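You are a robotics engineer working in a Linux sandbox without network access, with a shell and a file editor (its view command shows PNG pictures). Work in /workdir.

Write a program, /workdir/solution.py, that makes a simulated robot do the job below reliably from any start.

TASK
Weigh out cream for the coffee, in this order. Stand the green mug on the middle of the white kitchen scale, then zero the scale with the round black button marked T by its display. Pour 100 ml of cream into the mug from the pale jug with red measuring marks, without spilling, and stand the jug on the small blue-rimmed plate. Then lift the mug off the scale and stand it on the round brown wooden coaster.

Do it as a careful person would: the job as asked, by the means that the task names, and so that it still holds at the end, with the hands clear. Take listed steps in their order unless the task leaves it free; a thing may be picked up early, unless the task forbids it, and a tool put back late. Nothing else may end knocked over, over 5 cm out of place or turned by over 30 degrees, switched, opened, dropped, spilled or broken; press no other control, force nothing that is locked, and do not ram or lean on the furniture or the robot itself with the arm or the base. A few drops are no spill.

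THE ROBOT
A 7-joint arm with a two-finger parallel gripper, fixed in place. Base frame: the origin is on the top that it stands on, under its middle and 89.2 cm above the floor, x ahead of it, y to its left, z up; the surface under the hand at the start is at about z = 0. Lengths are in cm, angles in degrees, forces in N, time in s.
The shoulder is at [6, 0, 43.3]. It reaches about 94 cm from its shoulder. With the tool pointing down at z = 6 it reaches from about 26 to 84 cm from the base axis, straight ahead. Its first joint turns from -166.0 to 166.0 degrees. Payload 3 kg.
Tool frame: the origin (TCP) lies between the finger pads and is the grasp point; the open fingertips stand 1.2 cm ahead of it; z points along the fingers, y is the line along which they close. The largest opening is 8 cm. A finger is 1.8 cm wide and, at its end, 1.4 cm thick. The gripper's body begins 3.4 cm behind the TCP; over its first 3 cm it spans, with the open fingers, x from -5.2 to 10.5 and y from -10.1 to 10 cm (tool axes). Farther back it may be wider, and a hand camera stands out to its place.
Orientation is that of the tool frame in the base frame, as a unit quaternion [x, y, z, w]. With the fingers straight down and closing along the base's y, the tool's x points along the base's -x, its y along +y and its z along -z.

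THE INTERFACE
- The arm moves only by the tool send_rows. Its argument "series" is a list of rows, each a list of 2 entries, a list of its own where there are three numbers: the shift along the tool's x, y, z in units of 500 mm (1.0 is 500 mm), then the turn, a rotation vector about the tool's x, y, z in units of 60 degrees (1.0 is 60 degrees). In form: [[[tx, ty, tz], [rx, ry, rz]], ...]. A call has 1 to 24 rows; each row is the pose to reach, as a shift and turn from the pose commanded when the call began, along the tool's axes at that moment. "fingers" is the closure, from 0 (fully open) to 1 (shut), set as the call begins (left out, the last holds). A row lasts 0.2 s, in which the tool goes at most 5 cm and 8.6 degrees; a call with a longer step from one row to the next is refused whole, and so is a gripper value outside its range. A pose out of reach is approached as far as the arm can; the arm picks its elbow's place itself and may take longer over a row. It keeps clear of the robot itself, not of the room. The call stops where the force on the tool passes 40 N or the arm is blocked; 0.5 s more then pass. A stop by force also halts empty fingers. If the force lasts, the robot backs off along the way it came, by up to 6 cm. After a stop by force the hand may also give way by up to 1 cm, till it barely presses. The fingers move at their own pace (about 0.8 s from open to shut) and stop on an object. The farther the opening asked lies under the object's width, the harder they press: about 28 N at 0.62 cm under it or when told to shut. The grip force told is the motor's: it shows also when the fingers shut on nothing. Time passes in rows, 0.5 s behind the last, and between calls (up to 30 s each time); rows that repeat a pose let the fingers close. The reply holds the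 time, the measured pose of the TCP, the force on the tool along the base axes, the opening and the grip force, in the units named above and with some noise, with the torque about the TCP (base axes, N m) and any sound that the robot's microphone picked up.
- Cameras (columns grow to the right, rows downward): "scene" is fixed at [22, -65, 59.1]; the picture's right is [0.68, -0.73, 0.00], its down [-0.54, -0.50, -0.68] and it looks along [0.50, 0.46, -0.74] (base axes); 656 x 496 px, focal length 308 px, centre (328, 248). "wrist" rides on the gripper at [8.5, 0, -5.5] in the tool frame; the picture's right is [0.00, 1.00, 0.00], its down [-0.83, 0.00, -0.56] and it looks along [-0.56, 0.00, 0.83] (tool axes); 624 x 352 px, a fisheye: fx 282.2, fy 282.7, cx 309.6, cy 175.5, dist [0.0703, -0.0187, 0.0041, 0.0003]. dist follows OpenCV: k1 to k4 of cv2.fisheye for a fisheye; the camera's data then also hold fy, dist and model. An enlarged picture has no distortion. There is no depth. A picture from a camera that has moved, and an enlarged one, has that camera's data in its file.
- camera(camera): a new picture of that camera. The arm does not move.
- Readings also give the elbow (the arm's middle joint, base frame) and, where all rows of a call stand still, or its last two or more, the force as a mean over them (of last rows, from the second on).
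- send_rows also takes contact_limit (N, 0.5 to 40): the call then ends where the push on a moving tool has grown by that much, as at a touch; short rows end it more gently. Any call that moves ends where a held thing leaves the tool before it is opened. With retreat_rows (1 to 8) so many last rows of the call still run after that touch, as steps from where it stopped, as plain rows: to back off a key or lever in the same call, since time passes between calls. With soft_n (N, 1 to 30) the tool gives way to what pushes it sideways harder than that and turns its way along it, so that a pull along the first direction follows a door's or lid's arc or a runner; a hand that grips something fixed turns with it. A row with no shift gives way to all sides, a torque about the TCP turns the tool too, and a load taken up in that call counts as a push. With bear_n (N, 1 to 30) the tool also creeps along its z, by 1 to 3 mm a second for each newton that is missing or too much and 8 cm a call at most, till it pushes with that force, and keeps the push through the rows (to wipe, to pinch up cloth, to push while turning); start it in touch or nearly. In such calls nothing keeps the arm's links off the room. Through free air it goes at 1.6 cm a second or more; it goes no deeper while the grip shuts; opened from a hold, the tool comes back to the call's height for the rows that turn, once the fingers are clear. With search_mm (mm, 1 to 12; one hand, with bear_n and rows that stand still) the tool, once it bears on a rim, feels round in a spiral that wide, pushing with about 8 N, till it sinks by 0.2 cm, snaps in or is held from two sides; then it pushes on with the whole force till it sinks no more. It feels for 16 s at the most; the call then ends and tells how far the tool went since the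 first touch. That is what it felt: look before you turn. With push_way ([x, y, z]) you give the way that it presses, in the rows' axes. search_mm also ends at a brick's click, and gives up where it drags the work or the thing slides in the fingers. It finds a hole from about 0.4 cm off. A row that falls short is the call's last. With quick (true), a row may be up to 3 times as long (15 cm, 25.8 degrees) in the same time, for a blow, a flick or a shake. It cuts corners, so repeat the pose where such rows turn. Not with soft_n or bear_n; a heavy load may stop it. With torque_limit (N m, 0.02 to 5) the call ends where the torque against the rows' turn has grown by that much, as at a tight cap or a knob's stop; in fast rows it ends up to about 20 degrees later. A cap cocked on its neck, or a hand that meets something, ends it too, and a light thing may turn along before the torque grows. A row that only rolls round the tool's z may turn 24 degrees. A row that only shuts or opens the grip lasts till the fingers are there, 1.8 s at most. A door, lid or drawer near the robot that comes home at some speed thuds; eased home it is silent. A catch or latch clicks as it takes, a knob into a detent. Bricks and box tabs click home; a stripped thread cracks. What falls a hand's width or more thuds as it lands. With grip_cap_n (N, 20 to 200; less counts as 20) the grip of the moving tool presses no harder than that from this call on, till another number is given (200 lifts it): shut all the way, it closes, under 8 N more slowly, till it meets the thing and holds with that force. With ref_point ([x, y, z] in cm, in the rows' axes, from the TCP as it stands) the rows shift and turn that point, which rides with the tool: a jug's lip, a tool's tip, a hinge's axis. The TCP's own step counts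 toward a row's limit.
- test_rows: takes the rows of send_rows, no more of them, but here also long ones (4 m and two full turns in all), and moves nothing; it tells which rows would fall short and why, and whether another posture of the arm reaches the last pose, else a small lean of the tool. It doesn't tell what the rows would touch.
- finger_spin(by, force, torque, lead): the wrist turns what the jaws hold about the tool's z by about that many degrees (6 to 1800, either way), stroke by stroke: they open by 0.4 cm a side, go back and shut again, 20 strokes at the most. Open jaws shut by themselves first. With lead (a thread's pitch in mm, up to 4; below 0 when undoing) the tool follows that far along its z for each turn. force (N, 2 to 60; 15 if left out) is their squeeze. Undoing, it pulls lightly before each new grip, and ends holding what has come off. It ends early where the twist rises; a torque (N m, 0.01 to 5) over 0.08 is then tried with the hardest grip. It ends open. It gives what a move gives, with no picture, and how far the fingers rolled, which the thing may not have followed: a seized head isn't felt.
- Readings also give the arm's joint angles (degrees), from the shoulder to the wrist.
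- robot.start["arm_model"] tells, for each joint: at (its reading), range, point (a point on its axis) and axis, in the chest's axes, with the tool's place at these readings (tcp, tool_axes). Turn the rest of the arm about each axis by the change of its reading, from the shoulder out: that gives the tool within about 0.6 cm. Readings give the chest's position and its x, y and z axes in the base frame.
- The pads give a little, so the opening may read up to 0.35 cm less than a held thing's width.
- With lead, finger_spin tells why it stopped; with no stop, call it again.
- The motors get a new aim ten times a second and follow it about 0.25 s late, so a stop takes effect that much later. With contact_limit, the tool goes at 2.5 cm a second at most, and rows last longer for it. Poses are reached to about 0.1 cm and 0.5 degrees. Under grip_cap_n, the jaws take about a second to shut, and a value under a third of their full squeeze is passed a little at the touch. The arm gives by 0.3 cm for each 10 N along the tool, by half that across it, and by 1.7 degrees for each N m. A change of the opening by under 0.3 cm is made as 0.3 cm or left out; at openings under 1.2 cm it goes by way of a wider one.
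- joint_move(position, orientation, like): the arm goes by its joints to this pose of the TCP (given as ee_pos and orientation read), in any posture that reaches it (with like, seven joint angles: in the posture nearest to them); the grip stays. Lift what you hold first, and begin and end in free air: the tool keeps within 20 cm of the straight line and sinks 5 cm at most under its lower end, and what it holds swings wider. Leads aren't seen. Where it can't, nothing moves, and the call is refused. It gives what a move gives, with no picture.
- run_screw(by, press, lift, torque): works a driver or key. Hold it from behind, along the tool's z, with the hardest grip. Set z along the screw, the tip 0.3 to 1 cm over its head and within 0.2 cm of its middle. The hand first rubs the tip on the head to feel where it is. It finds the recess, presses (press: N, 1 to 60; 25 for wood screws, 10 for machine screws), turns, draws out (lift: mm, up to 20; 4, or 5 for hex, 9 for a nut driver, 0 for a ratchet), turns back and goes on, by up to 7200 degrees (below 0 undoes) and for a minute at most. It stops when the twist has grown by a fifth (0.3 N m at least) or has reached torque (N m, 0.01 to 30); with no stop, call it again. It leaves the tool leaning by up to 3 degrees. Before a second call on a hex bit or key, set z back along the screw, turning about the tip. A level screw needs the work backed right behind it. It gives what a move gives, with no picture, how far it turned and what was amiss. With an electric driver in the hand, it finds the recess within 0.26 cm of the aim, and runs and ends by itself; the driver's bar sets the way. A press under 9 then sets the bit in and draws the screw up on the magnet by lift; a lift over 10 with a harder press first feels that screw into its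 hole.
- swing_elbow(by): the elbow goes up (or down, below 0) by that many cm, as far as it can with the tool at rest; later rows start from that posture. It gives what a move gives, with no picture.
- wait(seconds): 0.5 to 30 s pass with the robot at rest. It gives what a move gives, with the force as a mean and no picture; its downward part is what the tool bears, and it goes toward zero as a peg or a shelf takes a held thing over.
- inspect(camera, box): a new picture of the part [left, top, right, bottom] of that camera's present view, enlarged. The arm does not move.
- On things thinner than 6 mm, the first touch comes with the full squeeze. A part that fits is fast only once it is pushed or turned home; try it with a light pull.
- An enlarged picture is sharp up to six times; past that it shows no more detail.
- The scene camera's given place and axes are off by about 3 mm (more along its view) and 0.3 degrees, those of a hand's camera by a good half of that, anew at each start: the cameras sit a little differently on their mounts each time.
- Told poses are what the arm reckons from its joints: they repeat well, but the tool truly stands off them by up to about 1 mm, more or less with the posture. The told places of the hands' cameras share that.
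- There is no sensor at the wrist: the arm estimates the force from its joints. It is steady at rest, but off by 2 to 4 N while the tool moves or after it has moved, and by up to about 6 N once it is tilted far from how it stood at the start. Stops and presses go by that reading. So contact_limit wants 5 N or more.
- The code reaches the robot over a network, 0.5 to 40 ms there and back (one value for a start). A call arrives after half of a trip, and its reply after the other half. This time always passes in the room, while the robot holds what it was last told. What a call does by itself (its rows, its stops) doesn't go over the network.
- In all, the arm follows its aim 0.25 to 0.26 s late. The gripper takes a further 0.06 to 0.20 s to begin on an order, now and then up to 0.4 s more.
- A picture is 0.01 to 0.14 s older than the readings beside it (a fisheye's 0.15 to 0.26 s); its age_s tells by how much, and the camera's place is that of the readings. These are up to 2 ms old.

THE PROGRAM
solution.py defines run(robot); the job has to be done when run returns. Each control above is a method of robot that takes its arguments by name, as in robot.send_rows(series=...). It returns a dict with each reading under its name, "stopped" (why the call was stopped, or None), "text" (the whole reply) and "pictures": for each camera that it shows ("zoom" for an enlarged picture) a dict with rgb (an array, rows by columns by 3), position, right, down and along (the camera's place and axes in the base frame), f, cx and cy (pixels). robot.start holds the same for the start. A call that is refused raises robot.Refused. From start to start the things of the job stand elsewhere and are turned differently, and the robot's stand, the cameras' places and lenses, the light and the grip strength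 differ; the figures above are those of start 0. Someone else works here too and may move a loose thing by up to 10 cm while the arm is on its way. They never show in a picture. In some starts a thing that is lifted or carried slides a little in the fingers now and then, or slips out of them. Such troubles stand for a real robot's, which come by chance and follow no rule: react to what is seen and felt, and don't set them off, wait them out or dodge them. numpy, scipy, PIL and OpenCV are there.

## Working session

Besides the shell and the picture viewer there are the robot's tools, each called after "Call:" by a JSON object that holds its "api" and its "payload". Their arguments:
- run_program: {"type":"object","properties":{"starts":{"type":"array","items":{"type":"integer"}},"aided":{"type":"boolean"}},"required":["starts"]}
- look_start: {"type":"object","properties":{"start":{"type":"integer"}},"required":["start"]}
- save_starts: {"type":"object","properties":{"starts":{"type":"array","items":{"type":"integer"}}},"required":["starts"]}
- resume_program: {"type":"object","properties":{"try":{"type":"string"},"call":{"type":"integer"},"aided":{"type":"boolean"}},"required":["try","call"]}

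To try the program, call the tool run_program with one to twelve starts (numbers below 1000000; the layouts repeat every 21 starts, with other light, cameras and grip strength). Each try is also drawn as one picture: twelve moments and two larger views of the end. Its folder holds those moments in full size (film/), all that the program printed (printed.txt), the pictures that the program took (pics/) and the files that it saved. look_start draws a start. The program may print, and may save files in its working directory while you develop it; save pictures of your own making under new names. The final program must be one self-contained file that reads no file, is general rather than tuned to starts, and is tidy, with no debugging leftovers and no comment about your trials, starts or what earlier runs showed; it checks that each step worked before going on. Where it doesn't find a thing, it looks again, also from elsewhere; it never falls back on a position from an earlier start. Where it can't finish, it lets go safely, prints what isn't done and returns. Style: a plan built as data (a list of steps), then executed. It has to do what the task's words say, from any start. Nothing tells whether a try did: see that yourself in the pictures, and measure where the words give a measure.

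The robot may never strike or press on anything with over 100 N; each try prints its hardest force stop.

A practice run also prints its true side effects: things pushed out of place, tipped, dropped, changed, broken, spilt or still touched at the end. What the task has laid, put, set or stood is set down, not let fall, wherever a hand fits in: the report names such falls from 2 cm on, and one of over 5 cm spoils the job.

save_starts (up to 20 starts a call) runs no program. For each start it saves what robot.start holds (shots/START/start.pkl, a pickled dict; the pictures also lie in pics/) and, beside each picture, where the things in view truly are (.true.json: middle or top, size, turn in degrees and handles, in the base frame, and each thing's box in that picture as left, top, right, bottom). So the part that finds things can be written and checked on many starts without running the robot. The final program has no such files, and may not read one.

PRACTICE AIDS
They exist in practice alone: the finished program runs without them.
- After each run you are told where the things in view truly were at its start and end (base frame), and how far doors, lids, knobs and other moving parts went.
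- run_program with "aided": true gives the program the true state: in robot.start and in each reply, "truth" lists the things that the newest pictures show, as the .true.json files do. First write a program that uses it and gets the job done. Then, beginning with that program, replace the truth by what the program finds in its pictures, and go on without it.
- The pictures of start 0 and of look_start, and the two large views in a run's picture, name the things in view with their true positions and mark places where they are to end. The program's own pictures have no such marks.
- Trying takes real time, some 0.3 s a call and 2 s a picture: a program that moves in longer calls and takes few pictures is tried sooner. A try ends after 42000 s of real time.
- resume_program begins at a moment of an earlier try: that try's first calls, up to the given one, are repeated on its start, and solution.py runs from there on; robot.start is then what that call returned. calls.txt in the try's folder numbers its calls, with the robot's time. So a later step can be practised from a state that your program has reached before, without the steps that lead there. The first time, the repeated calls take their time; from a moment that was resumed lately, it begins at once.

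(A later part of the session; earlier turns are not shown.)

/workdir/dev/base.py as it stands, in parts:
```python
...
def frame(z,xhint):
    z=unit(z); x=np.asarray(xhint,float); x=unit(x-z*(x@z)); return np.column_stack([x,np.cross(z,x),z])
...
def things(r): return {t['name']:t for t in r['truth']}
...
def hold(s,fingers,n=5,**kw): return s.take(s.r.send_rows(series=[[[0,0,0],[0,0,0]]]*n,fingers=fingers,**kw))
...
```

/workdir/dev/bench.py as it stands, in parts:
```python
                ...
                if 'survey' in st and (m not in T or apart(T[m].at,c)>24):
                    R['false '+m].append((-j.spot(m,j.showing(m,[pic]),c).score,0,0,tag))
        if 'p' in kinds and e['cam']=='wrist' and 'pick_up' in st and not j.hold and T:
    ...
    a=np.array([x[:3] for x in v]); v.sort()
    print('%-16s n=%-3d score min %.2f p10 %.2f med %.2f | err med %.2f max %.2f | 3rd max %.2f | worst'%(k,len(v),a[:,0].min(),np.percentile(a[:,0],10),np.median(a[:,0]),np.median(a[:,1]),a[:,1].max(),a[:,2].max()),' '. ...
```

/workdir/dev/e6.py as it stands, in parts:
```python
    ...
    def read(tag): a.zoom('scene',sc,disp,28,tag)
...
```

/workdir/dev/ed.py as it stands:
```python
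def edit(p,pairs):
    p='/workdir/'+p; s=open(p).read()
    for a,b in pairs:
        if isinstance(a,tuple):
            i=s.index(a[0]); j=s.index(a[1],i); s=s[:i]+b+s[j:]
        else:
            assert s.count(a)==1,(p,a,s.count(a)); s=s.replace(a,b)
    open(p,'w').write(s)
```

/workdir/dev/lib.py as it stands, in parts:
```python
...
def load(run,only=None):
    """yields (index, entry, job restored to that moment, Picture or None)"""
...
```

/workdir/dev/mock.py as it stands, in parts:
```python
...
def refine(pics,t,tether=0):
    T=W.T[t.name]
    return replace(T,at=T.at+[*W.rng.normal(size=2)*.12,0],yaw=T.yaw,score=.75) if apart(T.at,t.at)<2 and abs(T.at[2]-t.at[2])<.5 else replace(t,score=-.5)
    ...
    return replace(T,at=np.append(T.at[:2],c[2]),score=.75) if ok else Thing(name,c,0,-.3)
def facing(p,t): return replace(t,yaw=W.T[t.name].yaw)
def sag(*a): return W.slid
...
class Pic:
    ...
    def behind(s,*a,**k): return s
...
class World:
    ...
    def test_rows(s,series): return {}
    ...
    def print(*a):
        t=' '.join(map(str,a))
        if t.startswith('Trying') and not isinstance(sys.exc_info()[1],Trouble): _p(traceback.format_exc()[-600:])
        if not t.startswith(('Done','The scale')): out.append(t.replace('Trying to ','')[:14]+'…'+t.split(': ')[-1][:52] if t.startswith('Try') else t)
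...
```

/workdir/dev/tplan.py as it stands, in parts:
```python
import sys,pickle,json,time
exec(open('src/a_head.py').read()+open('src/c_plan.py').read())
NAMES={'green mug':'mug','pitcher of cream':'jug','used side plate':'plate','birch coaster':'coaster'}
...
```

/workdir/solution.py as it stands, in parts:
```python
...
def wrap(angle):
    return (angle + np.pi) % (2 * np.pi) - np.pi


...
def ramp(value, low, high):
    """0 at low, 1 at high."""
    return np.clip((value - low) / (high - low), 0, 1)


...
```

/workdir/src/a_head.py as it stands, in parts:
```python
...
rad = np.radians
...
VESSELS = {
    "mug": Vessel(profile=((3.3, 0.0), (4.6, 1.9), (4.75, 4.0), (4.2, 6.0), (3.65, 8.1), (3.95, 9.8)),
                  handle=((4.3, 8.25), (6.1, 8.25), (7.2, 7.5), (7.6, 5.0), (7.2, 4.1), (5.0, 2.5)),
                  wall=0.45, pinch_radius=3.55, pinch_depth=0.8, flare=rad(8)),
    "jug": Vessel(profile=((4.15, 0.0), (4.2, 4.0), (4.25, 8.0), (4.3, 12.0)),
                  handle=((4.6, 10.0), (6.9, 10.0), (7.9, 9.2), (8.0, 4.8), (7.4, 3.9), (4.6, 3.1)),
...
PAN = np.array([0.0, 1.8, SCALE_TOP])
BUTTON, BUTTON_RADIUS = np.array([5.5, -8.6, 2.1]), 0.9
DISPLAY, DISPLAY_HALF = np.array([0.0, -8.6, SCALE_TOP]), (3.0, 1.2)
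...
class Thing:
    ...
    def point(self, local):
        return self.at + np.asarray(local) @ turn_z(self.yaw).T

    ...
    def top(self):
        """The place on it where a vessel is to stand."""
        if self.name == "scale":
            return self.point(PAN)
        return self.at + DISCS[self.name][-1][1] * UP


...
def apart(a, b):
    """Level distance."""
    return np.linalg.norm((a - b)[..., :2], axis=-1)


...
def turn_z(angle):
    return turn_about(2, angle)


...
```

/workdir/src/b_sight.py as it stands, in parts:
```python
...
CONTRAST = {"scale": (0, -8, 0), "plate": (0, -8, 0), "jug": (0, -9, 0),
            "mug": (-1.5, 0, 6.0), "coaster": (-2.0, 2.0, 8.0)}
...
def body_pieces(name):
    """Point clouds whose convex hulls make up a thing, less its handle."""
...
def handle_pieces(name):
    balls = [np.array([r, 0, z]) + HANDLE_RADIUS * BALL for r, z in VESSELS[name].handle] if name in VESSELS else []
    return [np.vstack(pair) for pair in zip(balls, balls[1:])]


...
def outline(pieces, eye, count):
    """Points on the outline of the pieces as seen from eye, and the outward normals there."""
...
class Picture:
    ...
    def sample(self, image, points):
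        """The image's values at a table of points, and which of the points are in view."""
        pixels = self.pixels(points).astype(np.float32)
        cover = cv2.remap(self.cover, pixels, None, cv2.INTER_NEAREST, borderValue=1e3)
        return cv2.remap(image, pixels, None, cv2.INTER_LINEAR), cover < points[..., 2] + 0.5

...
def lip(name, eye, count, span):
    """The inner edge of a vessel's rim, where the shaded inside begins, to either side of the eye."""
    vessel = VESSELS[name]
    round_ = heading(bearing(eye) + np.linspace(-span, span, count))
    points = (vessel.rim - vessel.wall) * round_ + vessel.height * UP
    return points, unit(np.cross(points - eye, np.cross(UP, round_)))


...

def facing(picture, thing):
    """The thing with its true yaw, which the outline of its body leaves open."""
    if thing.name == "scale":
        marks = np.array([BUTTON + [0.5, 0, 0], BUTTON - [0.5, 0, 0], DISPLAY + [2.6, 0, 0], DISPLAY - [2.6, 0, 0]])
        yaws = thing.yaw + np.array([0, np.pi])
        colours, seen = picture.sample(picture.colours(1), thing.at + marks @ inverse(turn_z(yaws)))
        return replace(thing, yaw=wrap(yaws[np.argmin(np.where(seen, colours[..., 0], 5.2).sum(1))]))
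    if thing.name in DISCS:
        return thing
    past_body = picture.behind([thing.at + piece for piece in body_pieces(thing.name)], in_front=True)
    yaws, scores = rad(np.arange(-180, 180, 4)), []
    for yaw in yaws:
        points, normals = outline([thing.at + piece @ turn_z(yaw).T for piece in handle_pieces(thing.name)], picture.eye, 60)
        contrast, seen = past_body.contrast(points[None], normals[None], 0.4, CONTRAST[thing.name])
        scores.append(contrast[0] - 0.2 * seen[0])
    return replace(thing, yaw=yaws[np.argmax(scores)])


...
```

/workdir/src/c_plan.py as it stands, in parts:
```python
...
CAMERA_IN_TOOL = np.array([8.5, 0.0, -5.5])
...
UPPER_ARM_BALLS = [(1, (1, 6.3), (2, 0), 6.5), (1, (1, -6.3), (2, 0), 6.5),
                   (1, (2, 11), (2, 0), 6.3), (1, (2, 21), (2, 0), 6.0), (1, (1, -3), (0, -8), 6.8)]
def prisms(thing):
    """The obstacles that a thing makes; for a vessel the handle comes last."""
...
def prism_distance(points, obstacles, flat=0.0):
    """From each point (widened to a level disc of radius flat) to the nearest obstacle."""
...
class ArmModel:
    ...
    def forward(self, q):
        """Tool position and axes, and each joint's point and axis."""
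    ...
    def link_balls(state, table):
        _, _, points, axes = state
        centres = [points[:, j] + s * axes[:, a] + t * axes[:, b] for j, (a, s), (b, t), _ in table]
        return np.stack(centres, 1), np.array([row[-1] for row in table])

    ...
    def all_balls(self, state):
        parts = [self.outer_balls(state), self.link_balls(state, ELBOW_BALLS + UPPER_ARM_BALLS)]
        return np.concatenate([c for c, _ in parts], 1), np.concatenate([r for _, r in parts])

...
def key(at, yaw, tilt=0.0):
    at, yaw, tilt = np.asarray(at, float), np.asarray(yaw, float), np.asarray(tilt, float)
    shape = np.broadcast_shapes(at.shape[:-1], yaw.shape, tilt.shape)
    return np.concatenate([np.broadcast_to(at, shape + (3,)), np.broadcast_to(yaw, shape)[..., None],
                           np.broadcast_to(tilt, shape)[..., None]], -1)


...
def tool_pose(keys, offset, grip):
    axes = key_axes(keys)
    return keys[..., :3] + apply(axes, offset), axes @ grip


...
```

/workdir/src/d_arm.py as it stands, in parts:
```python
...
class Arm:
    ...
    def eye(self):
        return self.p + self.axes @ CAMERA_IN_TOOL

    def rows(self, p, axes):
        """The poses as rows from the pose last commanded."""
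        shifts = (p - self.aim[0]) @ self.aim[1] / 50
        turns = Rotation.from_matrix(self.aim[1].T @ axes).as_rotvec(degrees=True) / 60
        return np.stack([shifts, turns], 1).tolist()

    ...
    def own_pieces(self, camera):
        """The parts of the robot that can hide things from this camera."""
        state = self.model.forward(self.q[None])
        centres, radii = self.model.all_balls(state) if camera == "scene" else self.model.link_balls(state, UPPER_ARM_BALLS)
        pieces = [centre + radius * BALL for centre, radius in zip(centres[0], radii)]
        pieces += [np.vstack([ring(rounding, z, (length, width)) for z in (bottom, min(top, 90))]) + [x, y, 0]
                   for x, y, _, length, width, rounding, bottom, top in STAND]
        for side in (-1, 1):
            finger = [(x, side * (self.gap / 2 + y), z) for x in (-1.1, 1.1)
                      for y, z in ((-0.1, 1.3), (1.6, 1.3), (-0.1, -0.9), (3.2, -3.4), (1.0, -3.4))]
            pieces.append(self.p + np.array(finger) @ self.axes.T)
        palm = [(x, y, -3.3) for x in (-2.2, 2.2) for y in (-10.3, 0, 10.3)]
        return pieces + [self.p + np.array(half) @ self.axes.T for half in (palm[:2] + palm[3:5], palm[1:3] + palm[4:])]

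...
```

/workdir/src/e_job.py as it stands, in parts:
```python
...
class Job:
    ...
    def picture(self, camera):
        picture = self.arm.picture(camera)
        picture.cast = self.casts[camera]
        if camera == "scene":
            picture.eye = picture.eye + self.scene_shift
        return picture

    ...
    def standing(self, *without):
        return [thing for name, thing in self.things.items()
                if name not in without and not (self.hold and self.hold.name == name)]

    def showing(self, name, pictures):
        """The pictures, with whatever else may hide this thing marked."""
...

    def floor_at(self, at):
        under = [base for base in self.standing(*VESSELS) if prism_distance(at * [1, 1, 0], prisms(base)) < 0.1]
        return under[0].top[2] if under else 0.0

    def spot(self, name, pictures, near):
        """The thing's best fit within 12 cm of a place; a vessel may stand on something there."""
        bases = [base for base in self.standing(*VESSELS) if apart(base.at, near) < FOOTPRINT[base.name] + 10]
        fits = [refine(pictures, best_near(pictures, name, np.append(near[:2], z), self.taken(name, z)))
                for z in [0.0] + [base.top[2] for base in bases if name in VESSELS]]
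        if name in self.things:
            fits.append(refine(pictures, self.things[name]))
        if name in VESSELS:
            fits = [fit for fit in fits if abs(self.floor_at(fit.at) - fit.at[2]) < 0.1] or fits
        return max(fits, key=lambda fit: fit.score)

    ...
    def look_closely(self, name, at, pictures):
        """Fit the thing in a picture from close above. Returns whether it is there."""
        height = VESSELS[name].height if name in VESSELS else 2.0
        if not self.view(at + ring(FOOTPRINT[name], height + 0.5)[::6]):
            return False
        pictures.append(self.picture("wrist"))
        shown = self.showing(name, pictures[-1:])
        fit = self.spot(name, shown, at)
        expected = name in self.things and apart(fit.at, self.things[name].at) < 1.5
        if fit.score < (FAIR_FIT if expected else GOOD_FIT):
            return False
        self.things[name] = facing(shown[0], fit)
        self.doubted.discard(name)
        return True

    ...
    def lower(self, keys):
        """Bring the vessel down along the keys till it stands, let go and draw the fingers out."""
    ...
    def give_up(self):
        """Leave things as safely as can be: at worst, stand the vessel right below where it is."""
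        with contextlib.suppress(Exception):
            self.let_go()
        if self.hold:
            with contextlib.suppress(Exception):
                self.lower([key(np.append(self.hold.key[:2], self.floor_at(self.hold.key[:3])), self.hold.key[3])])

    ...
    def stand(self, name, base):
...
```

```bash
cd /workdir; export OPENBLAS_NUM_THREADS=1
(timeout 560 python3 dev/bench.py cp > /tmp/b1.txt 2>&1 &) ; timeout 560 python3 dev/bench.py cp 18 > /tmp/b2.txt 2>&1; sleep 10; cat /tmp/b1.txt; echo; cat /tmp/b2.txt
```

```text
close coaster    n=13  score min 0.57 p10 0.63 med 0.70 | err med 0.20 max 0.32 | 3rd max 0.00 | worst 12:0/10(0.57,0.1) 14:19/11(0.62,0.2) 14:20/9(0.63,0.2) | maxerr 14:8/9
close jug        n=13  score min 0.65 p10 0.66 med 0.72 | err med 0.23 max 0.34 | 3rd max 2.00 | worst 14:1/12(0.65,0.1) 14:8/11(0.66,0.3) 14:6/11(0.68,0.2) | maxerr 14:8/11
close jug up     n=12  score min 0.75 p10 0.76 med 0.82 | err med 0.30 max 0.56 | 3rd max 2.00 | worst 14:7/179(0.75,0.4) 14:7/217(0.76,0.4) 14:7/200(0.78,0.2) | maxerr 14:5/139
close mug        n=17  score min 0.58 p10 0.60 med 0.67 | err med 0.22 max 0.44 | 3rd max 3.00 | worst 12:0/8(0.58,0.1) 14:19/8(0.59,0.2) 14:10/7(0.62,0.2) | maxerr 14:2/23
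close mug up     n=25  score min 0.37 p10 0.49 med 0.69 | err med 0.22 max 0.51 | 3rd max 3.00 | worst 12:0/216(0.37,0.2) 14:19/162(0.48,0.3) 14:20/166(0.48,0.2) | maxerr 14:20/39
close plate      n=13  score min 0.81 p10 0.83 med 0.87 | err med 0.17 max 0.34 | 3rd max 0.00 | worst 14:2/5(0.81,0.0) 12:0/5(0.83,0.1) 14:4/5(0.84,0.1) | maxerr 14:7/5
close scale      n=13  score min 0.72 p10 0.73 med 0.76 | err med 0.20 max 0.35 | 3rd max 0.29 | worst 14:8/3(0.72,0.2) 14:19/3(0.73,0.3) 14:1/3(0.74,0.3) | maxerr 14:1/3
false coaster    n=51  score min -0.80 p10 -0.65 med 0.00 | err med 0.00 max 0.00 | 3rd max 0.00 | worst 14:4/12(-0.80,0.0) 14:13/11(-0.75,0.0) 14:6/11(-0.73,0.0) | maxerr 14:4/12
false jug        n=48  score min -0.29 p10 -0.23 med -0.16 | err med 0.00 max 0.00 | 3rd max 0.00 | worst 14:2/7(-0.29,0.0) 14:10/7(-0.29,0.0) 14:13/3(-0.26,0.0) | maxerr 14:2/7
false mug        n=47  score min -0.76 p10 -0.69 med 0.02 | err med 0.00 max 0.00 | 3rd max 0.00 | worst 14:4/12(-0.76,0.0) 14:1/12(-0.73,0.0) 12:0/10(-0.72,0.0) | maxerr 14:4/12
false plate      n=47  score min -0.86 p10 -0.79 med -0.22 | err med 0.00 max 0.00 | 3rd max 0.00 | worst 14:5/11(-0.86,0.0) 14:1/12(-0.84,0.0) 14:19/14(-0.82,0.0) | maxerr 14:5/11
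false scale      n=36  score min -0.79 p10 -0.68 med -0.59 | err med 0.00 max 0.00 | 3rd max 0.00 | worst 14:9/10(-0.79,0.0) 14:20/9(-0.78,0.0) 14:5/5(-0.76,0.0) | maxerr 14:9/10
gone coaster     n=30  score min -0.56 p10 -0.33 med 0.51 | err med 0.00 max 0.00 | 3rd max 0.00 | worst 14:5/152(-0.56,0.0) 14:7/230(-0.50,0.0) 14:9/161(-0.34,0.0) | maxerr 14:5/152
gone mug         n=90  score min -0.23 p10 -0.16 med 0.10 | err med 0.00 max 0.00 | 3rd max 0.00 | worst 14:5/57(-0.23,0.0) 14:10/154(-0.22,0.0) 14:19/125(-0.21,0.0) | maxerr 14:5/57
gone plate       n=30  score min -0.19 p10 -0.04 med 0.04 | err med 0.00 max 0.00 | 3rd max 0.00 | worst 14:7/171(-0.19,0.0) 14:9/140(-0.15,0.0) 14:10/158(-0.05,0.0) | maxerr 14:7/171
gone scale       n=69  score min -0.58 p10 -0.35 med -0.02 | err med 0.00 max 0.00 | 3rd max 0.00 | worst 14:9/157(-0.58,0.0) 12:0/28(-0.54,0.0) 14:5/148(-0.53,0.0) | maxerr 14:9/157
hover coaster    n=10  score min 0.52 p10 0.57 med 0.65 | err med 0.23 max 0.65 | 3rd max 0.00 | worst 14:19/151(0.52,0.7) 14:20/158(0.58,0.3) 14:9/161(0.61,0.3) | maxerr 14:19/151
hover plate      n=10  score min 0.71 p10 0.73 med 0.81 | err med 0.20 max 0.38 | 3rd max 0.00 | worst 14:4/125(0.71,0.1) 14:7/171(0.74,0.2) 12:0/185(0.76,0.1) | maxerr 14:20/137
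hover scale      n=23  score min 0.43 p10 0.59 med 0.68 | err med 0.20 max 0.50 | 3rd max 0.00 | worst 14:7/40(0.43,0.4) 14:8/144(0.47,0.4) 12:0/28(0.59,0.0) | maxerr 14:6/24
pin jug high     n=21  score min 0.52 p10 0.63 med 0.70 | err med 0.21 max 0.37 | 3rd max 0.00 | worst 14:9/56(0.52,0.2) 14:13/181(0.62,0.2) 14:13/91(0.63,0.3) | maxerr 14:6/136
pin jug low      n=20  score min 0.54 p10 0.62 med 0.65 | err med 0.28 max 0.41 | 3rd max 0.00 | worst 14:7/64(0.54,0.1) 14:9/58(0.60,0.3) 14:6/93(0.62,0.4) | maxerr 14:6/93
pin mug high     n=28  score min 0.50 p10 0.63 med 0.74 | err med 0.20 max 0.41 | 3rd max 0.00 | worst 12:0/195(0.50,0.2) 12:0/198(0.62,0.3) 12:0/14(0.62,0.1) | maxerr 14:8/14
pin mug low      n=24  score min 0.41 p10 0.67 med 0.75 | err med 0.25 max 0.43 | 3rd max 0.00 | worst 14:7/32(0.41,0.4) 12:0/200(0.66,0.3) 14:8/16(0.66,0.4) | maxerr 14:8/16
pour mug         n=20  score min 0.70 p10 0.70 med 0.76 | err med 0.18 max 0.48 | 3rd max 0.00 | worst 14:7/72(0.70,0.3) 14:6/56(0.70,0.1) 14:6/236(0.70,0.1) | maxerr 14:19/61
pour scale       n=20  score min 0.42 p10 0.55 med 0.59 | err med 0.27 max 0.48 | 3rd max 0.00 | worst 14:9/67(0.42,0.2) 14:8/56(0.52,0.2) 14:6/191(0.55,0.4) | maxerr 14:19/61

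close coaster    n=12  score min 0.62 p10 0.64 med 0.71 | err med 0.33 max 0.60 | 3rd max 0.00 | worst 18:44/10(0.62,0.3) 18:55/9(0.64,0.3) 18:56/31(0.65,0.6) | maxerr 18:56/31
close jug        n=9   score min 0.64 p10 0.66 med 0.73 | err med 0.19 max 0.27 | 3rd max 3.00 | worst 18:53/16(0.64,0.3) 18:48/11(0.67,0.1) 18:54/12(0.71,0.3) | maxerr 18:53/16
close jug up     n=11  score min 0.75 p10 0.77 med 0.83 | err med 0.25 max 0.77 | 3rd max 122.00 | worst 18:57/151(0.75,0.5) 18:48/142(0.77,0.4) 18:49/141(0.80,0.5) | maxerr 18:54/139
close mug        n=14  score min 0.64 p10 0.64 med 0.73 | err med 0.23 max 0.45 | 3rd max 2.00 | worst 18:58/33(0.64,0.1) 18:60/7(0.64,0.1) 18:52/8(0.65,0.3) | maxerr 18:54/8
close mug up     n=27  score min 0.51 p10 0.56 med 0.72 | err med 0.20 max 0.68 | 3rd max 89.00 | worst 18:55/176(0.51,0.1) 18:57/174(0.52,0.6) 18:56/185(0.54,0.4) | maxerr 18:54/181
close plate      n=12  score min 0.79 p10 0.83 med 0.86 | err med 0.20 max 0.40 | 3rd max 0.00 | worst 18:56/26(0.79,0.1) 18:59/5(0.83,0.2) 18:49/5(0.83,0.3) | maxerr 18:54/5
close scale      n=15  score min 0.57 p10 0.63 med 0.77 | err med 0.16 max 0.47 | 3rd max 0.35 | worst 18:48/165(0.57,0.1) 18:59/11(0.62,0.4) 18:58/12(0.64,0.5) | maxerr 18:58/12
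false coaster    n=45  score min -0.77 p10 -0.50 med 0.00 | err med 0.00 max 0.00 | 3rd max 0.00 | worst 18:44/13(-0.77,0.0) 18:53/11(-0.72,0.0) 18:48/11(-0.68,0.0) | maxerr 18:44/13
false jug        n=40  score min -0.28 p10 -0.21 med -0.16 | err med 0.00 max 0.00 | 3rd max 0.00 | worst 18:53/11(-0.28,0.0) 18:49/8(-0.26,0.0) 18:60/7(-0.24,0.0) | maxerr 18:53/11
false mug        n=39  score min -0.73 p10 -0.69 med 0.36 | err med 0.00 max 0.00 | 3rd max 0.00 | worst 18:59/11(-0.73,0.0) 18:58/12(-0.73,0.0) 18:59/9(-0.72,0.0) | maxerr 18:59/11
false plate      n=44  score min -0.84 p10 -0.79 med -0.63 | err med 0.00 max 0.00 | 3rd max 0.00 | worst 18:58/12(-0.84,0.0) 18:53/9(-0.84,0.0) 18:57/12(-0.82,0.0) | maxerr 18:58/12
false scale      n=33  score min -0.75 p10 -0.69 med -0.62 | err med 0.00 max 0.00 | 3rd max 0.00 | worst 18:56/33(-0.75,0.0) 18:58/7(-0.70,0.0) 18:49/13(-0.69,0.0) | maxerr 18:56/33
gone coaster     n=36  score min -0.57 p10 -0.05 med 0.54 | err med 0.00 max 0.00 | 3rd max 0.00 | worst 18:49/154(-0.57,0.0) 18:55/166(-0.46,0.0) 18:59/152(-0.39,0.0) | maxerr 18:49/154
gone mug         n=78  score min -0.13 p10 -0.02 med 0.15 | err med 0.00 max 0.00 | 3rd max 0.00 | worst 18:59/124(-0.13,0.0) 18:59/58(-0.10,0.0) 18:59/124(-0.07,0.0) | maxerr 18:59/124
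gone plate       n=36  score min -0.08 p10 -0.01 med 0.10 | err med 0.00 max 0.00 | 3rd max 0.00 | worst 18:48/134(-0.08,0.0) 18:48/134(-0.05,0.0) 18:60/130(-0.01,0.0) | maxerr 18:48/134
gone scale       n=75  score min -0.43 p10 -0.31 med -0.02 | err med 0.00 max 0.00 | 3rd max 0.00 | worst 18:53/155(-0.43,0.0) 18:52/26(-0.40,0.0) 18:52/145(-0.38,0.0) | maxerr 18:53/155
hover coaster    n=12  score min 0.55 p10 0.56 med 0.68 | err med 0.27 max 1.06 | 3rd max 0.00 | worst 18:44/153(0.55,0.4) 18:60/151(0.56,0.7) 18:59/152(0.58,1.1) | maxerr 18:59/152
hover plate      n=12  score min 0.72 p10 0.77 med 0.80 | err med 0.17 max 0.45 | 3rd max 0.00 | worst 18:59/129(0.72,0.3) 18:58/189(0.77,0.1) 18:49/133(0.78,0.1) | maxerr 18:54/130
hover scale      n=25  score min 0.53 p10 0.61 med 0.65 | err med 0.21 max 0.52 | 3rd max 0.00 | worst 18:54/148(0.53,0.3) 18:54/167(0.54,0.3) 18:57/37(0.61,0.4) | maxerr 18:54/25
pin jug high     n=13  score min 0.67 p10 0.71 med 0.72 | err med 0.14 max 0.33 | 3rd max 0.00 | worst 18:59/47(0.67,0.2) 18:58/67(0.71,0.1) 18:58/98(0.71,0.3) | maxerr 18:54/46
pin jug low      n=13  score min 0.57 p10 0.61 med 0.71 | err med 0.16 max 0.33 | 3rd max 0.00 | worst 18:58/69(0.57,0.1) 18:57/60(0.60,0.3) 18:59/49(0.66,0.1) | maxerr 18:58/100
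pin mug high     n=28  score min 0.60 p10 0.68 med 0.72 | err med 0.18 max 0.47 | 3rd max 0.00 | worst 18:55/140(0.60,0.2) 18:55/155(0.60,0.2) 18:55/15(0.68,0.1) | maxerr 18:57/15
pin mug low      n=27  score min 0.58 p10 0.69 med 0.75 | err med 0.20 max 0.35 | 3rd max 0.00 | worst 18:54/163(0.58,0.3) 18:58/38(0.68,0.1) 18:58/17(0.68,0.1) | maxerr 18:54/17
pour mug         n=13  score min 0.74 p10 0.76 med 0.79 | err med 0.19 max 0.53 | 3rd max 0.00 | worst 18:60/58(0.74,0.1) 18:57/69(0.75,0.2) 18:53/62(0.76,0.3) | maxerr 18:54/58
pour scale       n=13  score min 0.58 p10 0.63 med 0.67 | err med 0.16 max 0.39 | 3rd max 0.00 | worst 18:48/55(0.58,0.0) 18:58/109(0.63,0.1) 18:49/57(0.63,0.2) | maxerr 18:59/58
```

```bash
cd /workdir; export OPENBLAS_NUM_THREADS=1
python3 - <<'P'
s=open('dev/bench.py').read()
s=s.replace("R['false '+m].append((-j.spot(m,j.showing(m,[pic]),c).score,0,0,tag))","f=j.spot(m,j.showing(m,[pic]),c)\n                    if m not in T or apart(f.at,T[m].at)>2: R['false '+m].append((-f.score,0,0,tag))")
s=s.replace("'| maxerr',max(v,key=lambda x:x[1])[3])","'| maxerr',max(v,key=lambda x:x[1])[3],'| yaw',[(x[3],round(x[2])) for x in v if x[2]>15 and not k.startswith('glo')])")
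open('dev/bench.py','w').write(s)
P
(timeout 560 python3 dev/bench.py c > /tmp/b1.txt 2>&1 &) ; timeout 560 python3 dev/bench.py c 18 > /tmp/b2.txt 2>&1; sleep 10; grep -h -E "false|up" /tmp/b1.txt /tmp/b2.txt; cat dev/view.py
```

```text
close jug up     n=12  score min 0.75 p10 0.76 med 0.82 | err med 0.30 max 0.56 | 3rd max 2.00 | worst 14:7/179(0.75,0.4) 14:7/217(0.76,0.4) 14:7/200(0.78,0.2) | maxerr 14:5/139 | yaw []
close mug up     n=25  score min 0.37 p10 0.49 med 0.69 | err med 0.22 max 0.51 | 3rd max 3.00 | worst 12:0/216(0.37,0.2) 14:19/162(0.48,0.3) 14:20/166(0.48,0.2) | maxerr 14:20/39 | yaw []
false coaster    n=44  score min -0.24 p10 -0.12 med 0.12 | err med 0.00 max 0.00 | 3rd max 0.00 | worst 14:20/12(-0.24,0.0) 14:6/7(-0.18,0.0) 14:9/20(-0.15,0.0) | maxerr 14:20/12 | yaw []
false jug        n=48  score min -0.29 p10 -0.23 med -0.16 | err med 0.00 max 0.00 | 3rd max 0.00 | worst 14:2/7(-0.29,0.0) 14:10/7(-0.29,0.0) 14:13/3(-0.26,0.0) | maxerr 14:2/7 | yaw []
false mug        n=32  score min -0.09 p10 0.00 med 0.42 | err med 0.00 max 0.00 | 3rd max 0.00 | worst 14:9/10(-0.09,0.0) 14:2/5(-0.00,0.0) 14:2/12(-0.00,0.0) | maxerr 14:9/10 | yaw []
false plate      n=25  score min -0.27 p10 -0.24 med -0.13 | err med 0.00 max 0.00 | 3rd max 0.00 | worst 14:5/3(-0.27,0.0) 14:10/3(-0.26,0.0) 12:0/3(-0.25,0.0) | maxerr 14:5/3 | yaw []
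false scale      n=5   score min -0.27 p10 -0.27 med -0.26 | err med 0.00 max 0.00 | 3rd max 0.00 | worst 14:9/13(-0.27,0.0) 12:0/5(-0.26,0.0) 14:20/12(-0.26,0.0) | maxerr 14:9/13 | yaw []
close jug up     n=11  score min 0.75 p10 0.77 med 0.83 | err med 0.25 max 0.77 | 3rd max 122.00 | worst 18:57/151(0.75,0.5) 18:48/142(0.77,0.4) 18:49/141(0.80,0.5) | maxerr 18:54/139 | yaw [('18:58/197', 122)]
close mug up     n=27  score min 0.51 p10 0.56 med 0.72 | err med 0.20 max 0.68 | 3rd max 89.00 | worst 18:55/176(0.51,0.1) 18:57/174(0.52,0.6) 18:56/185(0.54,0.4) | maxerr 18:54/181 | yaw [('18:55/176', 53), ('18:54/181', 89)]
false coaster    n=40  score min -0.31 p10 -0.15 med 0.08 | err med 0.00 max 0.00 | 3rd max 0.00 | worst 18:49/13(-0.31,0.0) 18:48/7(-0.22,0.0) 18:58/5(-0.16,0.0) | maxerr 18:49/13 | yaw []
false jug        n=40  score min -0.28 p10 -0.21 med -0.16 | err med 0.00 max 0.00 | 3rd max 0.00 | worst 18:53/11(-0.28,0.0) 18:49/8(-0.26,0.0) 18:60/7(-0.24,0.0) | maxerr 18:53/11 | yaw []
false mug        n=30  score min -0.26 p10 -0.00 med 0.40 | err med 0.00 max 0.00 | 3rd max 0.00 | worst 18:53/9(-0.26,0.0) 18:60/11(-0.05,0.0) 18:52/13(-0.01,0.0) | maxerr 18:53/9 | yaw []
false plate      n=19  score min -0.64 p10 -0.24 med -0.22 | err med 0.00 max 0.00 | 3rd max 0.00 | worst 18:54/8(-0.64,0.0) 18:48/3(-0.24,0.0) 18:53/3(-0.24,0.0) | maxerr 18:54/8 | yaw []
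false scale      n=9   score min -0.30 p10 -0.24 med -0.18 | err med 0.00 max 0.00 | 3rd max 0.00 | worst 18:56/26(-0.30,0.0) 18:57/5(-0.23,0.0) 18:60/11(-0.20,0.0) | maxerr 18:56/26 | yaw []
exec(open('/workdir/dev/lib.py').read())
ims=[];lab=[]
for a in sys.argv[1:]:
    run,k=a.split('/')
    for i,e,j,pic in load(run,lambda i,e:i==int(k)):
        im=draw(pic,[t for t in e['T'].values() if not(j.hold and j.hold.name==t.name)])
        if j.hold:
            at,ax=j.held_pose(); P,N=outline(placed_pieces(j.hold.name,at,ax@turn_z(j.hold.handle)),pic.eye,90)
            for u in pic.pixels(P): cv2.circle(im,tuple(np.round(u).astype(int).tolist()),1,(0,0,255),-1)
        ims.append(im); lab.append(a)
mont(ims,'/workdir/dev/m.png',2,(560,316),lab)
```

```bash
cd /workdir; export OPENBLAS_NUM_THREADS=1; python3 dev/view.py 18:58/197 18:55/176 18:54/181 18:54/8 18:49/154 14:5/152
```

```text
(no output)
```

View /workdir/dev/m.png

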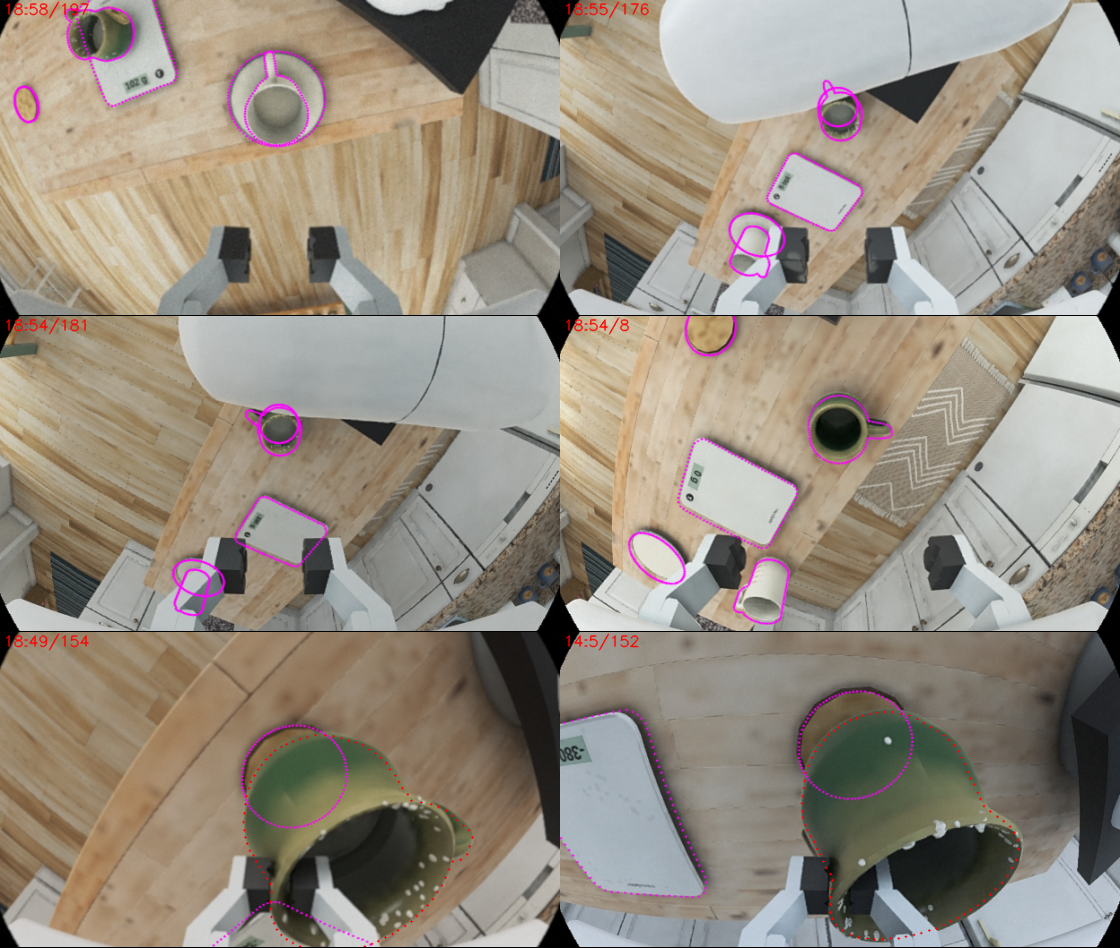

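```bash
cd /workdir; export OPENBLAS_NUM_THREADS=1; sed -n 30,60p dev/lib.py; cat > dev/t17.py <<'P'
exec(open('/workdir/dev/lib.py').read())
for i,e,j,pic in load('18:54',lambda i,e:i==8):
    c=pic.eye+pic.axes[:,2]*(-pic.eye[2]/pic.axes[2,2])
    print(c, j.spot('plate',j.showing('plate',[pic]),c), e['T'].get('plate'), j.things.get('plate'))
for run,k,n in (('18:58',197,'jug'),('18:55',176,'mug'),('18:54',181,'mug'),('18:57',151,'jug'),('18:48',142,'jug'),('18:48',11,'jug'),('18:58',33,'mug'),('18:54',8,'mug')):
  for i,e,j,pic in load(run,lambda i,e:i==k):
    thing=e['T'][n]; picture=j.showing(n,[pic])[0]
    past_body = picture.behind([thing.at + piece for piece in body_pieces(thing.name)], in_front=True)
    yaws, scores = thing.yaw+rad(np.arange(-180, 180, 4)), []
    for yaw in yaws:
        points, normals = outline([thing.at + piece @ turn_z(yaw).T for piece in handle_pieces(thing.name)], picture.eye, 60)
        contrast, seen = past_body.contrast(points[None], normals[None], 0.4, CONTRAST[thing.name])
        scores.append(contrast[0] - 0.2 * seen[0])
    scores=np.array(scores); far=np.abs(yaws-thing.yaw)>rad(25)
    print(run,k,n,'true %.1f best other %.1f'%(scores[43:48].max(),scores[far].max()))
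P
python3 dev/t17.py
```

```text
def load(run,only=None):
    """yields (index, entry, job restored to that moment, Picture or None)"""
    d=glob.glob('/workdir/runs/%03d_start%s'%(int(str(run).split(':')[0]),(str(run).split(':')+['*'])[1]))[0]; st,L=pickle.load(open(d+'/log.pkl','rb')); rep=st; files=iter(sorted(glob.glob(d+'/pics/*.png'))[2:])
    for i,e in enumerate(L):
        if 'ee_pos' in e['rep']: rep=e['rep']
        if not e['rep'].get('pictures'): continue
        list(e['rep']['pictures'].values())[0]['rgb']=cv2.imread(next(files))[...,::-1].copy()
        if only and not only(i,e): continue
        j=Job(FakeRobot(st)); j.arm.note(rep); j.things.update({n:Thing(**t) for n,t in e['things'].items()}); j.hold=Hold(**{{'came_from':'way_back'}.get(k,k):v for k,v in e['hold'].items()}) if e['hold'] else None; j.scene_shift=e['shift']
        cam=e['kw']['camera']; pic=Picture(list(e['rep']['pictures'].values())[0]).behind(j.arm.own_pieces(cam))
        if cam=='scene': pic.eye=pic.eye+e['shift']
        e['T']={n:Thing(**t) for n,t in e['truth'].items()}; e['cam']=cam; e['zoom']=e['call']=='inspect'; e['tag']='/'.join(e['stack'][-5:-2])
        yield i,e,j,pic
def shade(im,pic,z=1):
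    m=cv2.resize((pic.cover>z).astype(np.uint8),im.shape[1::-1],interpolation=cv2.INTER_NEAREST)>0; im[m]=im[m]*.6+[60,0,0]; return im
[35.52083397 33.89187178  0.        ] Thing(name='plate', at=array([79.19,  5.12,  0.  ]), yaw=np.float64(0.0), score=np.float64(0.6385740628552511)) Thing(name='plate', at=array([81.1,  4.3,  0. ]), yaw=np.float64(-2.356194490192345), score=0) Thing(name='plate', at=array([80.75,  4.09,  0.  ]), yaw=np.float64(0.0), score=np.float64(0.8671327999659948))
18:58 197 jug true 6.8 best other 9.5
18:55 176 mug true 0.0 best other 0.5
18:54 181 mug true 0.0 best other 0.0
18:57 151 jug true 16.1 best other 2.4
18:48 142 jug true 1.8 best other 1.1
18:48 11 jug true 15.5 best other 3.0
18:58 33 mug true 23.2 best other 1.3
18:54 8 mug true 24.6 best other -2.4
```

```bash
cd /workdir; export OPENBLAS_NUM_THREADS=1; python3 - <<'P'
exec(open('dev/ed.py').read())
edit('src/e_job.py',[
("""        if name in self.things:
            fits.append(refine(pictures, self.things[name]))
""","""        if name in self.things and apart(self.things[name].at, near) < 12:
            fits.append(refine(pictures, self.things[name]))
"""),
("""        self.things[name] = facing(shown[0], fit)
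        self.doubted.discard(name)""","""        self.things[name] = facing(shown[0], fit, self.things[name].yaw if expected else None)
        self.doubted.discard(name)"""),
])
edit('src/b_sight.py',[
('''def facing(picture, thing):
    """The thing with its true yaw, which the outline of its body leaves open."""''',
'''def facing(picture, thing, last_yaw=None):
    """The thing with its true yaw, which the outline of its body leaves open; last_yaw holds if a handle hardly shows."""'''),
("""        scores.append(contrast[0] - 0.2 * seen[0])
""","""        doubt = 0 if last_yaw is None else 5 * ramp(abs(wrap(yaw - last_yaw)), 0, rad(30))
        scores.append(contrast[0] - 0.2 * seen[0] - doubt)
"""),
])
s=open('dev/mock.py').read().replace("def facing(p,t):","def facing(p,t,y=None):"); open('dev/mock.py','w').write(s)
P
sh dev/build.sh; python3 -m pyflakes solution.py 2>&1 | head; python3 - <<'P'
import ast,re,collections
src=open('/workdir/solution.py').read(); t=ast.parse(src)
names=collections.Counter(re.findall(r'[A-Za-z_]\w*',src))
defs=set()
for n in ast.walk(t):
    if isinstance(n,(ast.FunctionDef,ast.ClassDef)): defs.add(n.name)
    if isinstance(n,ast.Name) and isinstance(n.ctx,ast.Store): defs.add(n.id)
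    if isinstance(n,ast.Attribute) and isinstance(n.ctx,ast.Store): defs.add(n.attr)
    if isinstance(n,ast.arg): defs.add(n.arg)
    if isinstance(n,ast.alias): defs.add(n.asname or n.name)
print('once only:',[d for d in defs if names[d]<2])
for f in ast.walk(t):
    if isinstance(f,ast.FunctionDef):
        st={n.id for n in ast.walk(f) if isinstance(n,ast.Name) and isinstance(n.ctx,ast.Store)}|{a.arg for a in f.args.args}
        ld={n.id for n in ast.walk(f) if isinstance(n,ast.Name) and isinstance(n.ctx,ast.Load)}
        u=st-ld-{'_','self'}
        if u: print(f.name,u)
print('longest',sorted(((len(l),i+1) for i,l in enumerate(src.split('\n'))),reverse=True)[:14])
print([l for l in src.split('\n') if re.search(r'open\(|pickle|truth|start\d|trial',l)])
P
python3 dev/mock.py 0,1,23,25 0.5
```

```text
1614 lines
python3.13: No module named pyflakes
once only: ['BUTTON_RADIUS', '__len__', '__getitem__']
longest [(132, 818), (128, 322), (126, 1061), (125, 1414), (125, 410), (124, 1085), (122, 399), (121, 461), (120, 1094), (120, 902), (120, 843), (119, 1560), (119, 1072), (119, 961)]
[]
0 OK  100 g, sim 188 cpu 9 ['move mug @3', 'slip jug @121'] ['stand the jug …a move was cut short (left the tool).']
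1 OK  100 g, sim 189 cpu 11 ['slide jug 0.8 @133', 'move mug @146'] ['stand the mug …the mug is no longer where it was.']
23 OK  100 g, sim 183 cpu 15 ['move scale @24'] []
25 OK  98 g, sim 213 cpu 11 ['move jug @161'] ['The jug has been moved.']
```

```bash
cd /workdir; awk 'length>120{print FILENAME":"FNR": "$0}' src/*.py
```

```text
src/b_sight.py:163:     return [(*outline(body_pieces(name), eye, count), CONTRAST[name], ()), (*lip(name, eye, count // 2, np.pi), (-8, 0, 0), ())]
src/b_sight.py:240:     """The thing with its true yaw, which the outline of its body leaves open; last_yaw holds if a handle hardly shows."""
src/b_sight.py:251:         points, normals = outline([thing.at + piece @ turn_z(yaw).T for piece in handle_pieces(thing.name)], picture.eye, 60)
src/b_sight.py:302:     green, seen = picture.sample(picture.rgb[..., 1].astype(np.float32), scale.point(DISPLAY + np.dstack([x, y, 0 * x])))
src/c_plan.py:342:         sight = points[:, None] + np.geomspace(0.03, 0.9, 14)[:, None] * ((p + axes @ CAMERA_IN_TOOL)[:, None] - points)[:, :, None]
src/d_arm.py:97:         return not self.robot.test_rows(series=self.rows(*tool_pose(dense, frame.offset, frame.grip))).get("would fall short")
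src/d_arm.py:121:         centres, radii = self.model.all_balls(state) if camera == "scene" else self.model.link_balls(state, UPPER_ARM_BALLS)
src/e_job.py:300:             self.things[hold.name] = replace(self.things[hold.name], at=np.append(hold.key[:2], self.floor_at(hold.key[:3])))
```

```bash
cd /workdir; export OPENBLAS_NUM_THREADS=1; python3 - <<'P'
exec(open('dev/ed.py').read())
edit('src/a_head.py',[("BUTTON, BUTTON_RADIUS = np.array([5.5, -8.6, 2.1]), 0.9","BUTTON = np.array([5.5, -8.6, 2.1])")])
edit('src/b_sight.py',[
("""    return [(*outline(body_pieces(name), eye, count), CONTRAST[name], ()), (*lip(name, eye, count // 2, np.pi), (-8, 0, 0), ())]""",
"""    return [(*outline(body_pieces(name), eye, count), CONTRAST[name], ()),
            (*lip(name, eye, count // 2, np.pi), (-8, 0, 0), ())]"""),
('''"""The thing with its true yaw, which the outline of its body leaves open; last_yaw holds if a handle hardly shows."""''',
'''"""The thing with its true yaw, which its body's outline leaves open; last_yaw holds if no handle shows."""'''),
("""        points, normals = outline([thing.at + piece @ turn_z(yaw).T for piece in handle_pieces(thing.name)], picture.eye, 60)
""","""        handle = [thing.at + piece @ turn_z(yaw).T for piece in handle_pieces(thing.name)]
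        points, normals = outline(handle, picture.eye, 60)
"""),
("""    green, seen = picture.sample(picture.rgb[..., 1].astype(np.float32), scale.point(DISPLAY + np.dstack([x, y, 0 * x])))
""","""    grid = scale.point(DISPLAY + np.dstack([x, y, 0 * x]))
    green, seen = picture.sample(picture.rgb[..., 1].astype(np.float32), grid)
"""),
])
edit('src/c_plan.py',[
("""        sight = points[:, None] + np.geomspace(0.03, 0.9, 14)[:, None] * ((p + axes @ CAMERA_IN_TOOL)[:, None] - points)[:, :, None]
""","""        rays = (p + axes @ CAMERA_IN_TOOL)[:, None] - points
        sight = points[:, None] + np.geomspace(0.03, 0.9, 14)[:, None] * rays[:, :, None]
"""),
])
edit('src/d_arm.py',[
("""        return not self.robot.test_rows(series=self.rows(*tool_pose(dense, frame.offset, frame.grip))).get("would fall short")
""","""        rows = self.rows(*tool_pose(dense, frame.offset, frame.grip))
        return not self.robot.test_rows(series=rows).get("would fall short")
"""),
("""        state = self.model.forward(self.q[None])
        centres, radii = self.model.all_balls(state) if camera == "scene" else self.model.link_balls(state, UPPER_ARM_BALLS)
""","""        model, state = self.model, self.model.forward(self.q[None])
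        centres, radii = model.all_balls(state) if camera == "scene" else model.link_balls(state, UPPER_ARM_BALLS)
"""),
])
edit('src/e_job.py',[
("""            self.things[hold.name] = replace(self.things[hold.name], at=np.append(hold.key[:2], self.floor_at(hold.key[:3])))
            self.hold = None
""","""            self.things[hold.name], self.hold = replace(self.things[hold.name], at=self.below(hold.key[:3])), None
"""),
("""                self.lower([key(np.append(self.hold.key[:2], self.floor_at(self.hold.key[:3])), self.hold.key[3])])""",
"""                self.lower([key(self.below(self.hold.key[:3]), self.hold.key[3])])"""),
("""    def floor_at(self, at):
        under = [base for base in self.standing(*VESSELS) if prism_distance(at * [1, 1, 0], prisms(base)) < 0.1]
        return under[0].top[2] if under else 0.0
""","""    def below(self, at):
        \"\"\"The point under this one on which a vessel would stand.\"\"\"
        under = [base for base in self.standing(*VESSELS) if prism_distance(at * [1, 1, 0], prisms(base)) < 0.1]
        return np.append(at[:2], under[0].top[2] if under else 0.0)
"""),
("""abs(self.floor_at(fit.at) - fit.at[2]) < 0.1]""","""abs(self.below(fit.at)[2] - fit.at[2]) < 0.1]"""),
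])
P
grep -n floor_at src/*.py dev/hooks.py; sh dev/build.sh; awk 'length>120' solution.py | wc -l; python3 dev/mock.py 0,1,23,25,47,68 0.5; python3 dev/bench.py c 18:58 18:55 | cut -c1-120
```

```text
1619 lines
0
0 OK  100 g, sim 188 cpu 9 ['move mug @3', 'slip jug @121'] ['stand the jug …a move was cut short (left the tool).']
1 OK  100 g, sim 189 cpu 11 ['slide jug 0.8 @133', 'move mug @146'] ['stand the mug …the mug is no longer where it was.']
23 OK  100 g, sim 183 cpu 15 ['move scale @24'] []
25 OK  98 g, sim 213 cpu 11 ['move jug @161'] ['The jug has been moved.']
47 OK  100 g, sim 190 cpu 9 ['move jug @142', 'slide mug 1.3 @152'] ['The jug has been moved.']
68 OK  100 g, sim 165 cpu 8 ['slide mug 0.5 @148'] []
close coaster    n=2   score min 0.64 p10 0.65 med 0.71 | err med 0.23 max 0.29 | 3rd max 0.00 | worst 18:55/9(0.64,0.3)
close jug        n=1   score min 0.74 p10 0.74 med 0.74 | err med 0.13 max 0.13 | 3rd max 1.00 | worst 18:55/12(0.74,0.1
close jug up     n=2   score min 0.82 p10 0.83 med 0.85 | err med 0.18 max 0.25 | 3rd max 122.00 | worst 18:55/137(0.82,
close mug        n=3   score min 0.64 p10 0.66 med 0.75 | err med 0.08 max 0.09 | 3rd max 1.00 | worst 18:58/33(0.64,0.1
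close mug up     n=7   score min 0.51 p10 0.56 med 0.72 | err med 0.17 max 0.25 | 3rd max 53.00 | worst 18:55/176(0.51,0
close plate      n=2   score min 0.86 p10 0.86 med 0.86 | err med 0.20 max 0.30 | 3rd max 0.00 | worst 18:58/5(0.86,0.3)
close scale      n=3   score min 0.64 p10 0.66 med 0.77 | err med 0.11 max 0.47 | 3rd max 0.14 | worst 18:58/12(0.64,0.5
false coaster    n=7   score min -0.16 p10 -0.16 med 0.10 | err med 0.00 max 0.00 | 3rd max 0.00 | worst 18:58/5(-0.16,0
false jug        n=7   score min -0.18 p10 -0.17 med -0.15 | err med 0.00 max 0.00 | 3rd max 0.00 | worst 18:55/3(-0.18,
false mug        n=6   score min 0.01 p10 0.01 med 0.23 | err med 0.00 max 0.00 | 3rd max 0.00 | worst 18:58/12(0.01,0.0
false plate      n=7   score min -0.21 p10 -0.07 med 0.14 | err med 0.00 max 0.00 | 3rd max 0.00 | worst 18:58/3(-0.21,0
false scale      n=5   score min -0.26 p10 -0.23 med -0.16 | err med 0.00 max 0.00 | 3rd max 0.00 | worst 18:55/5(-0.26,
```

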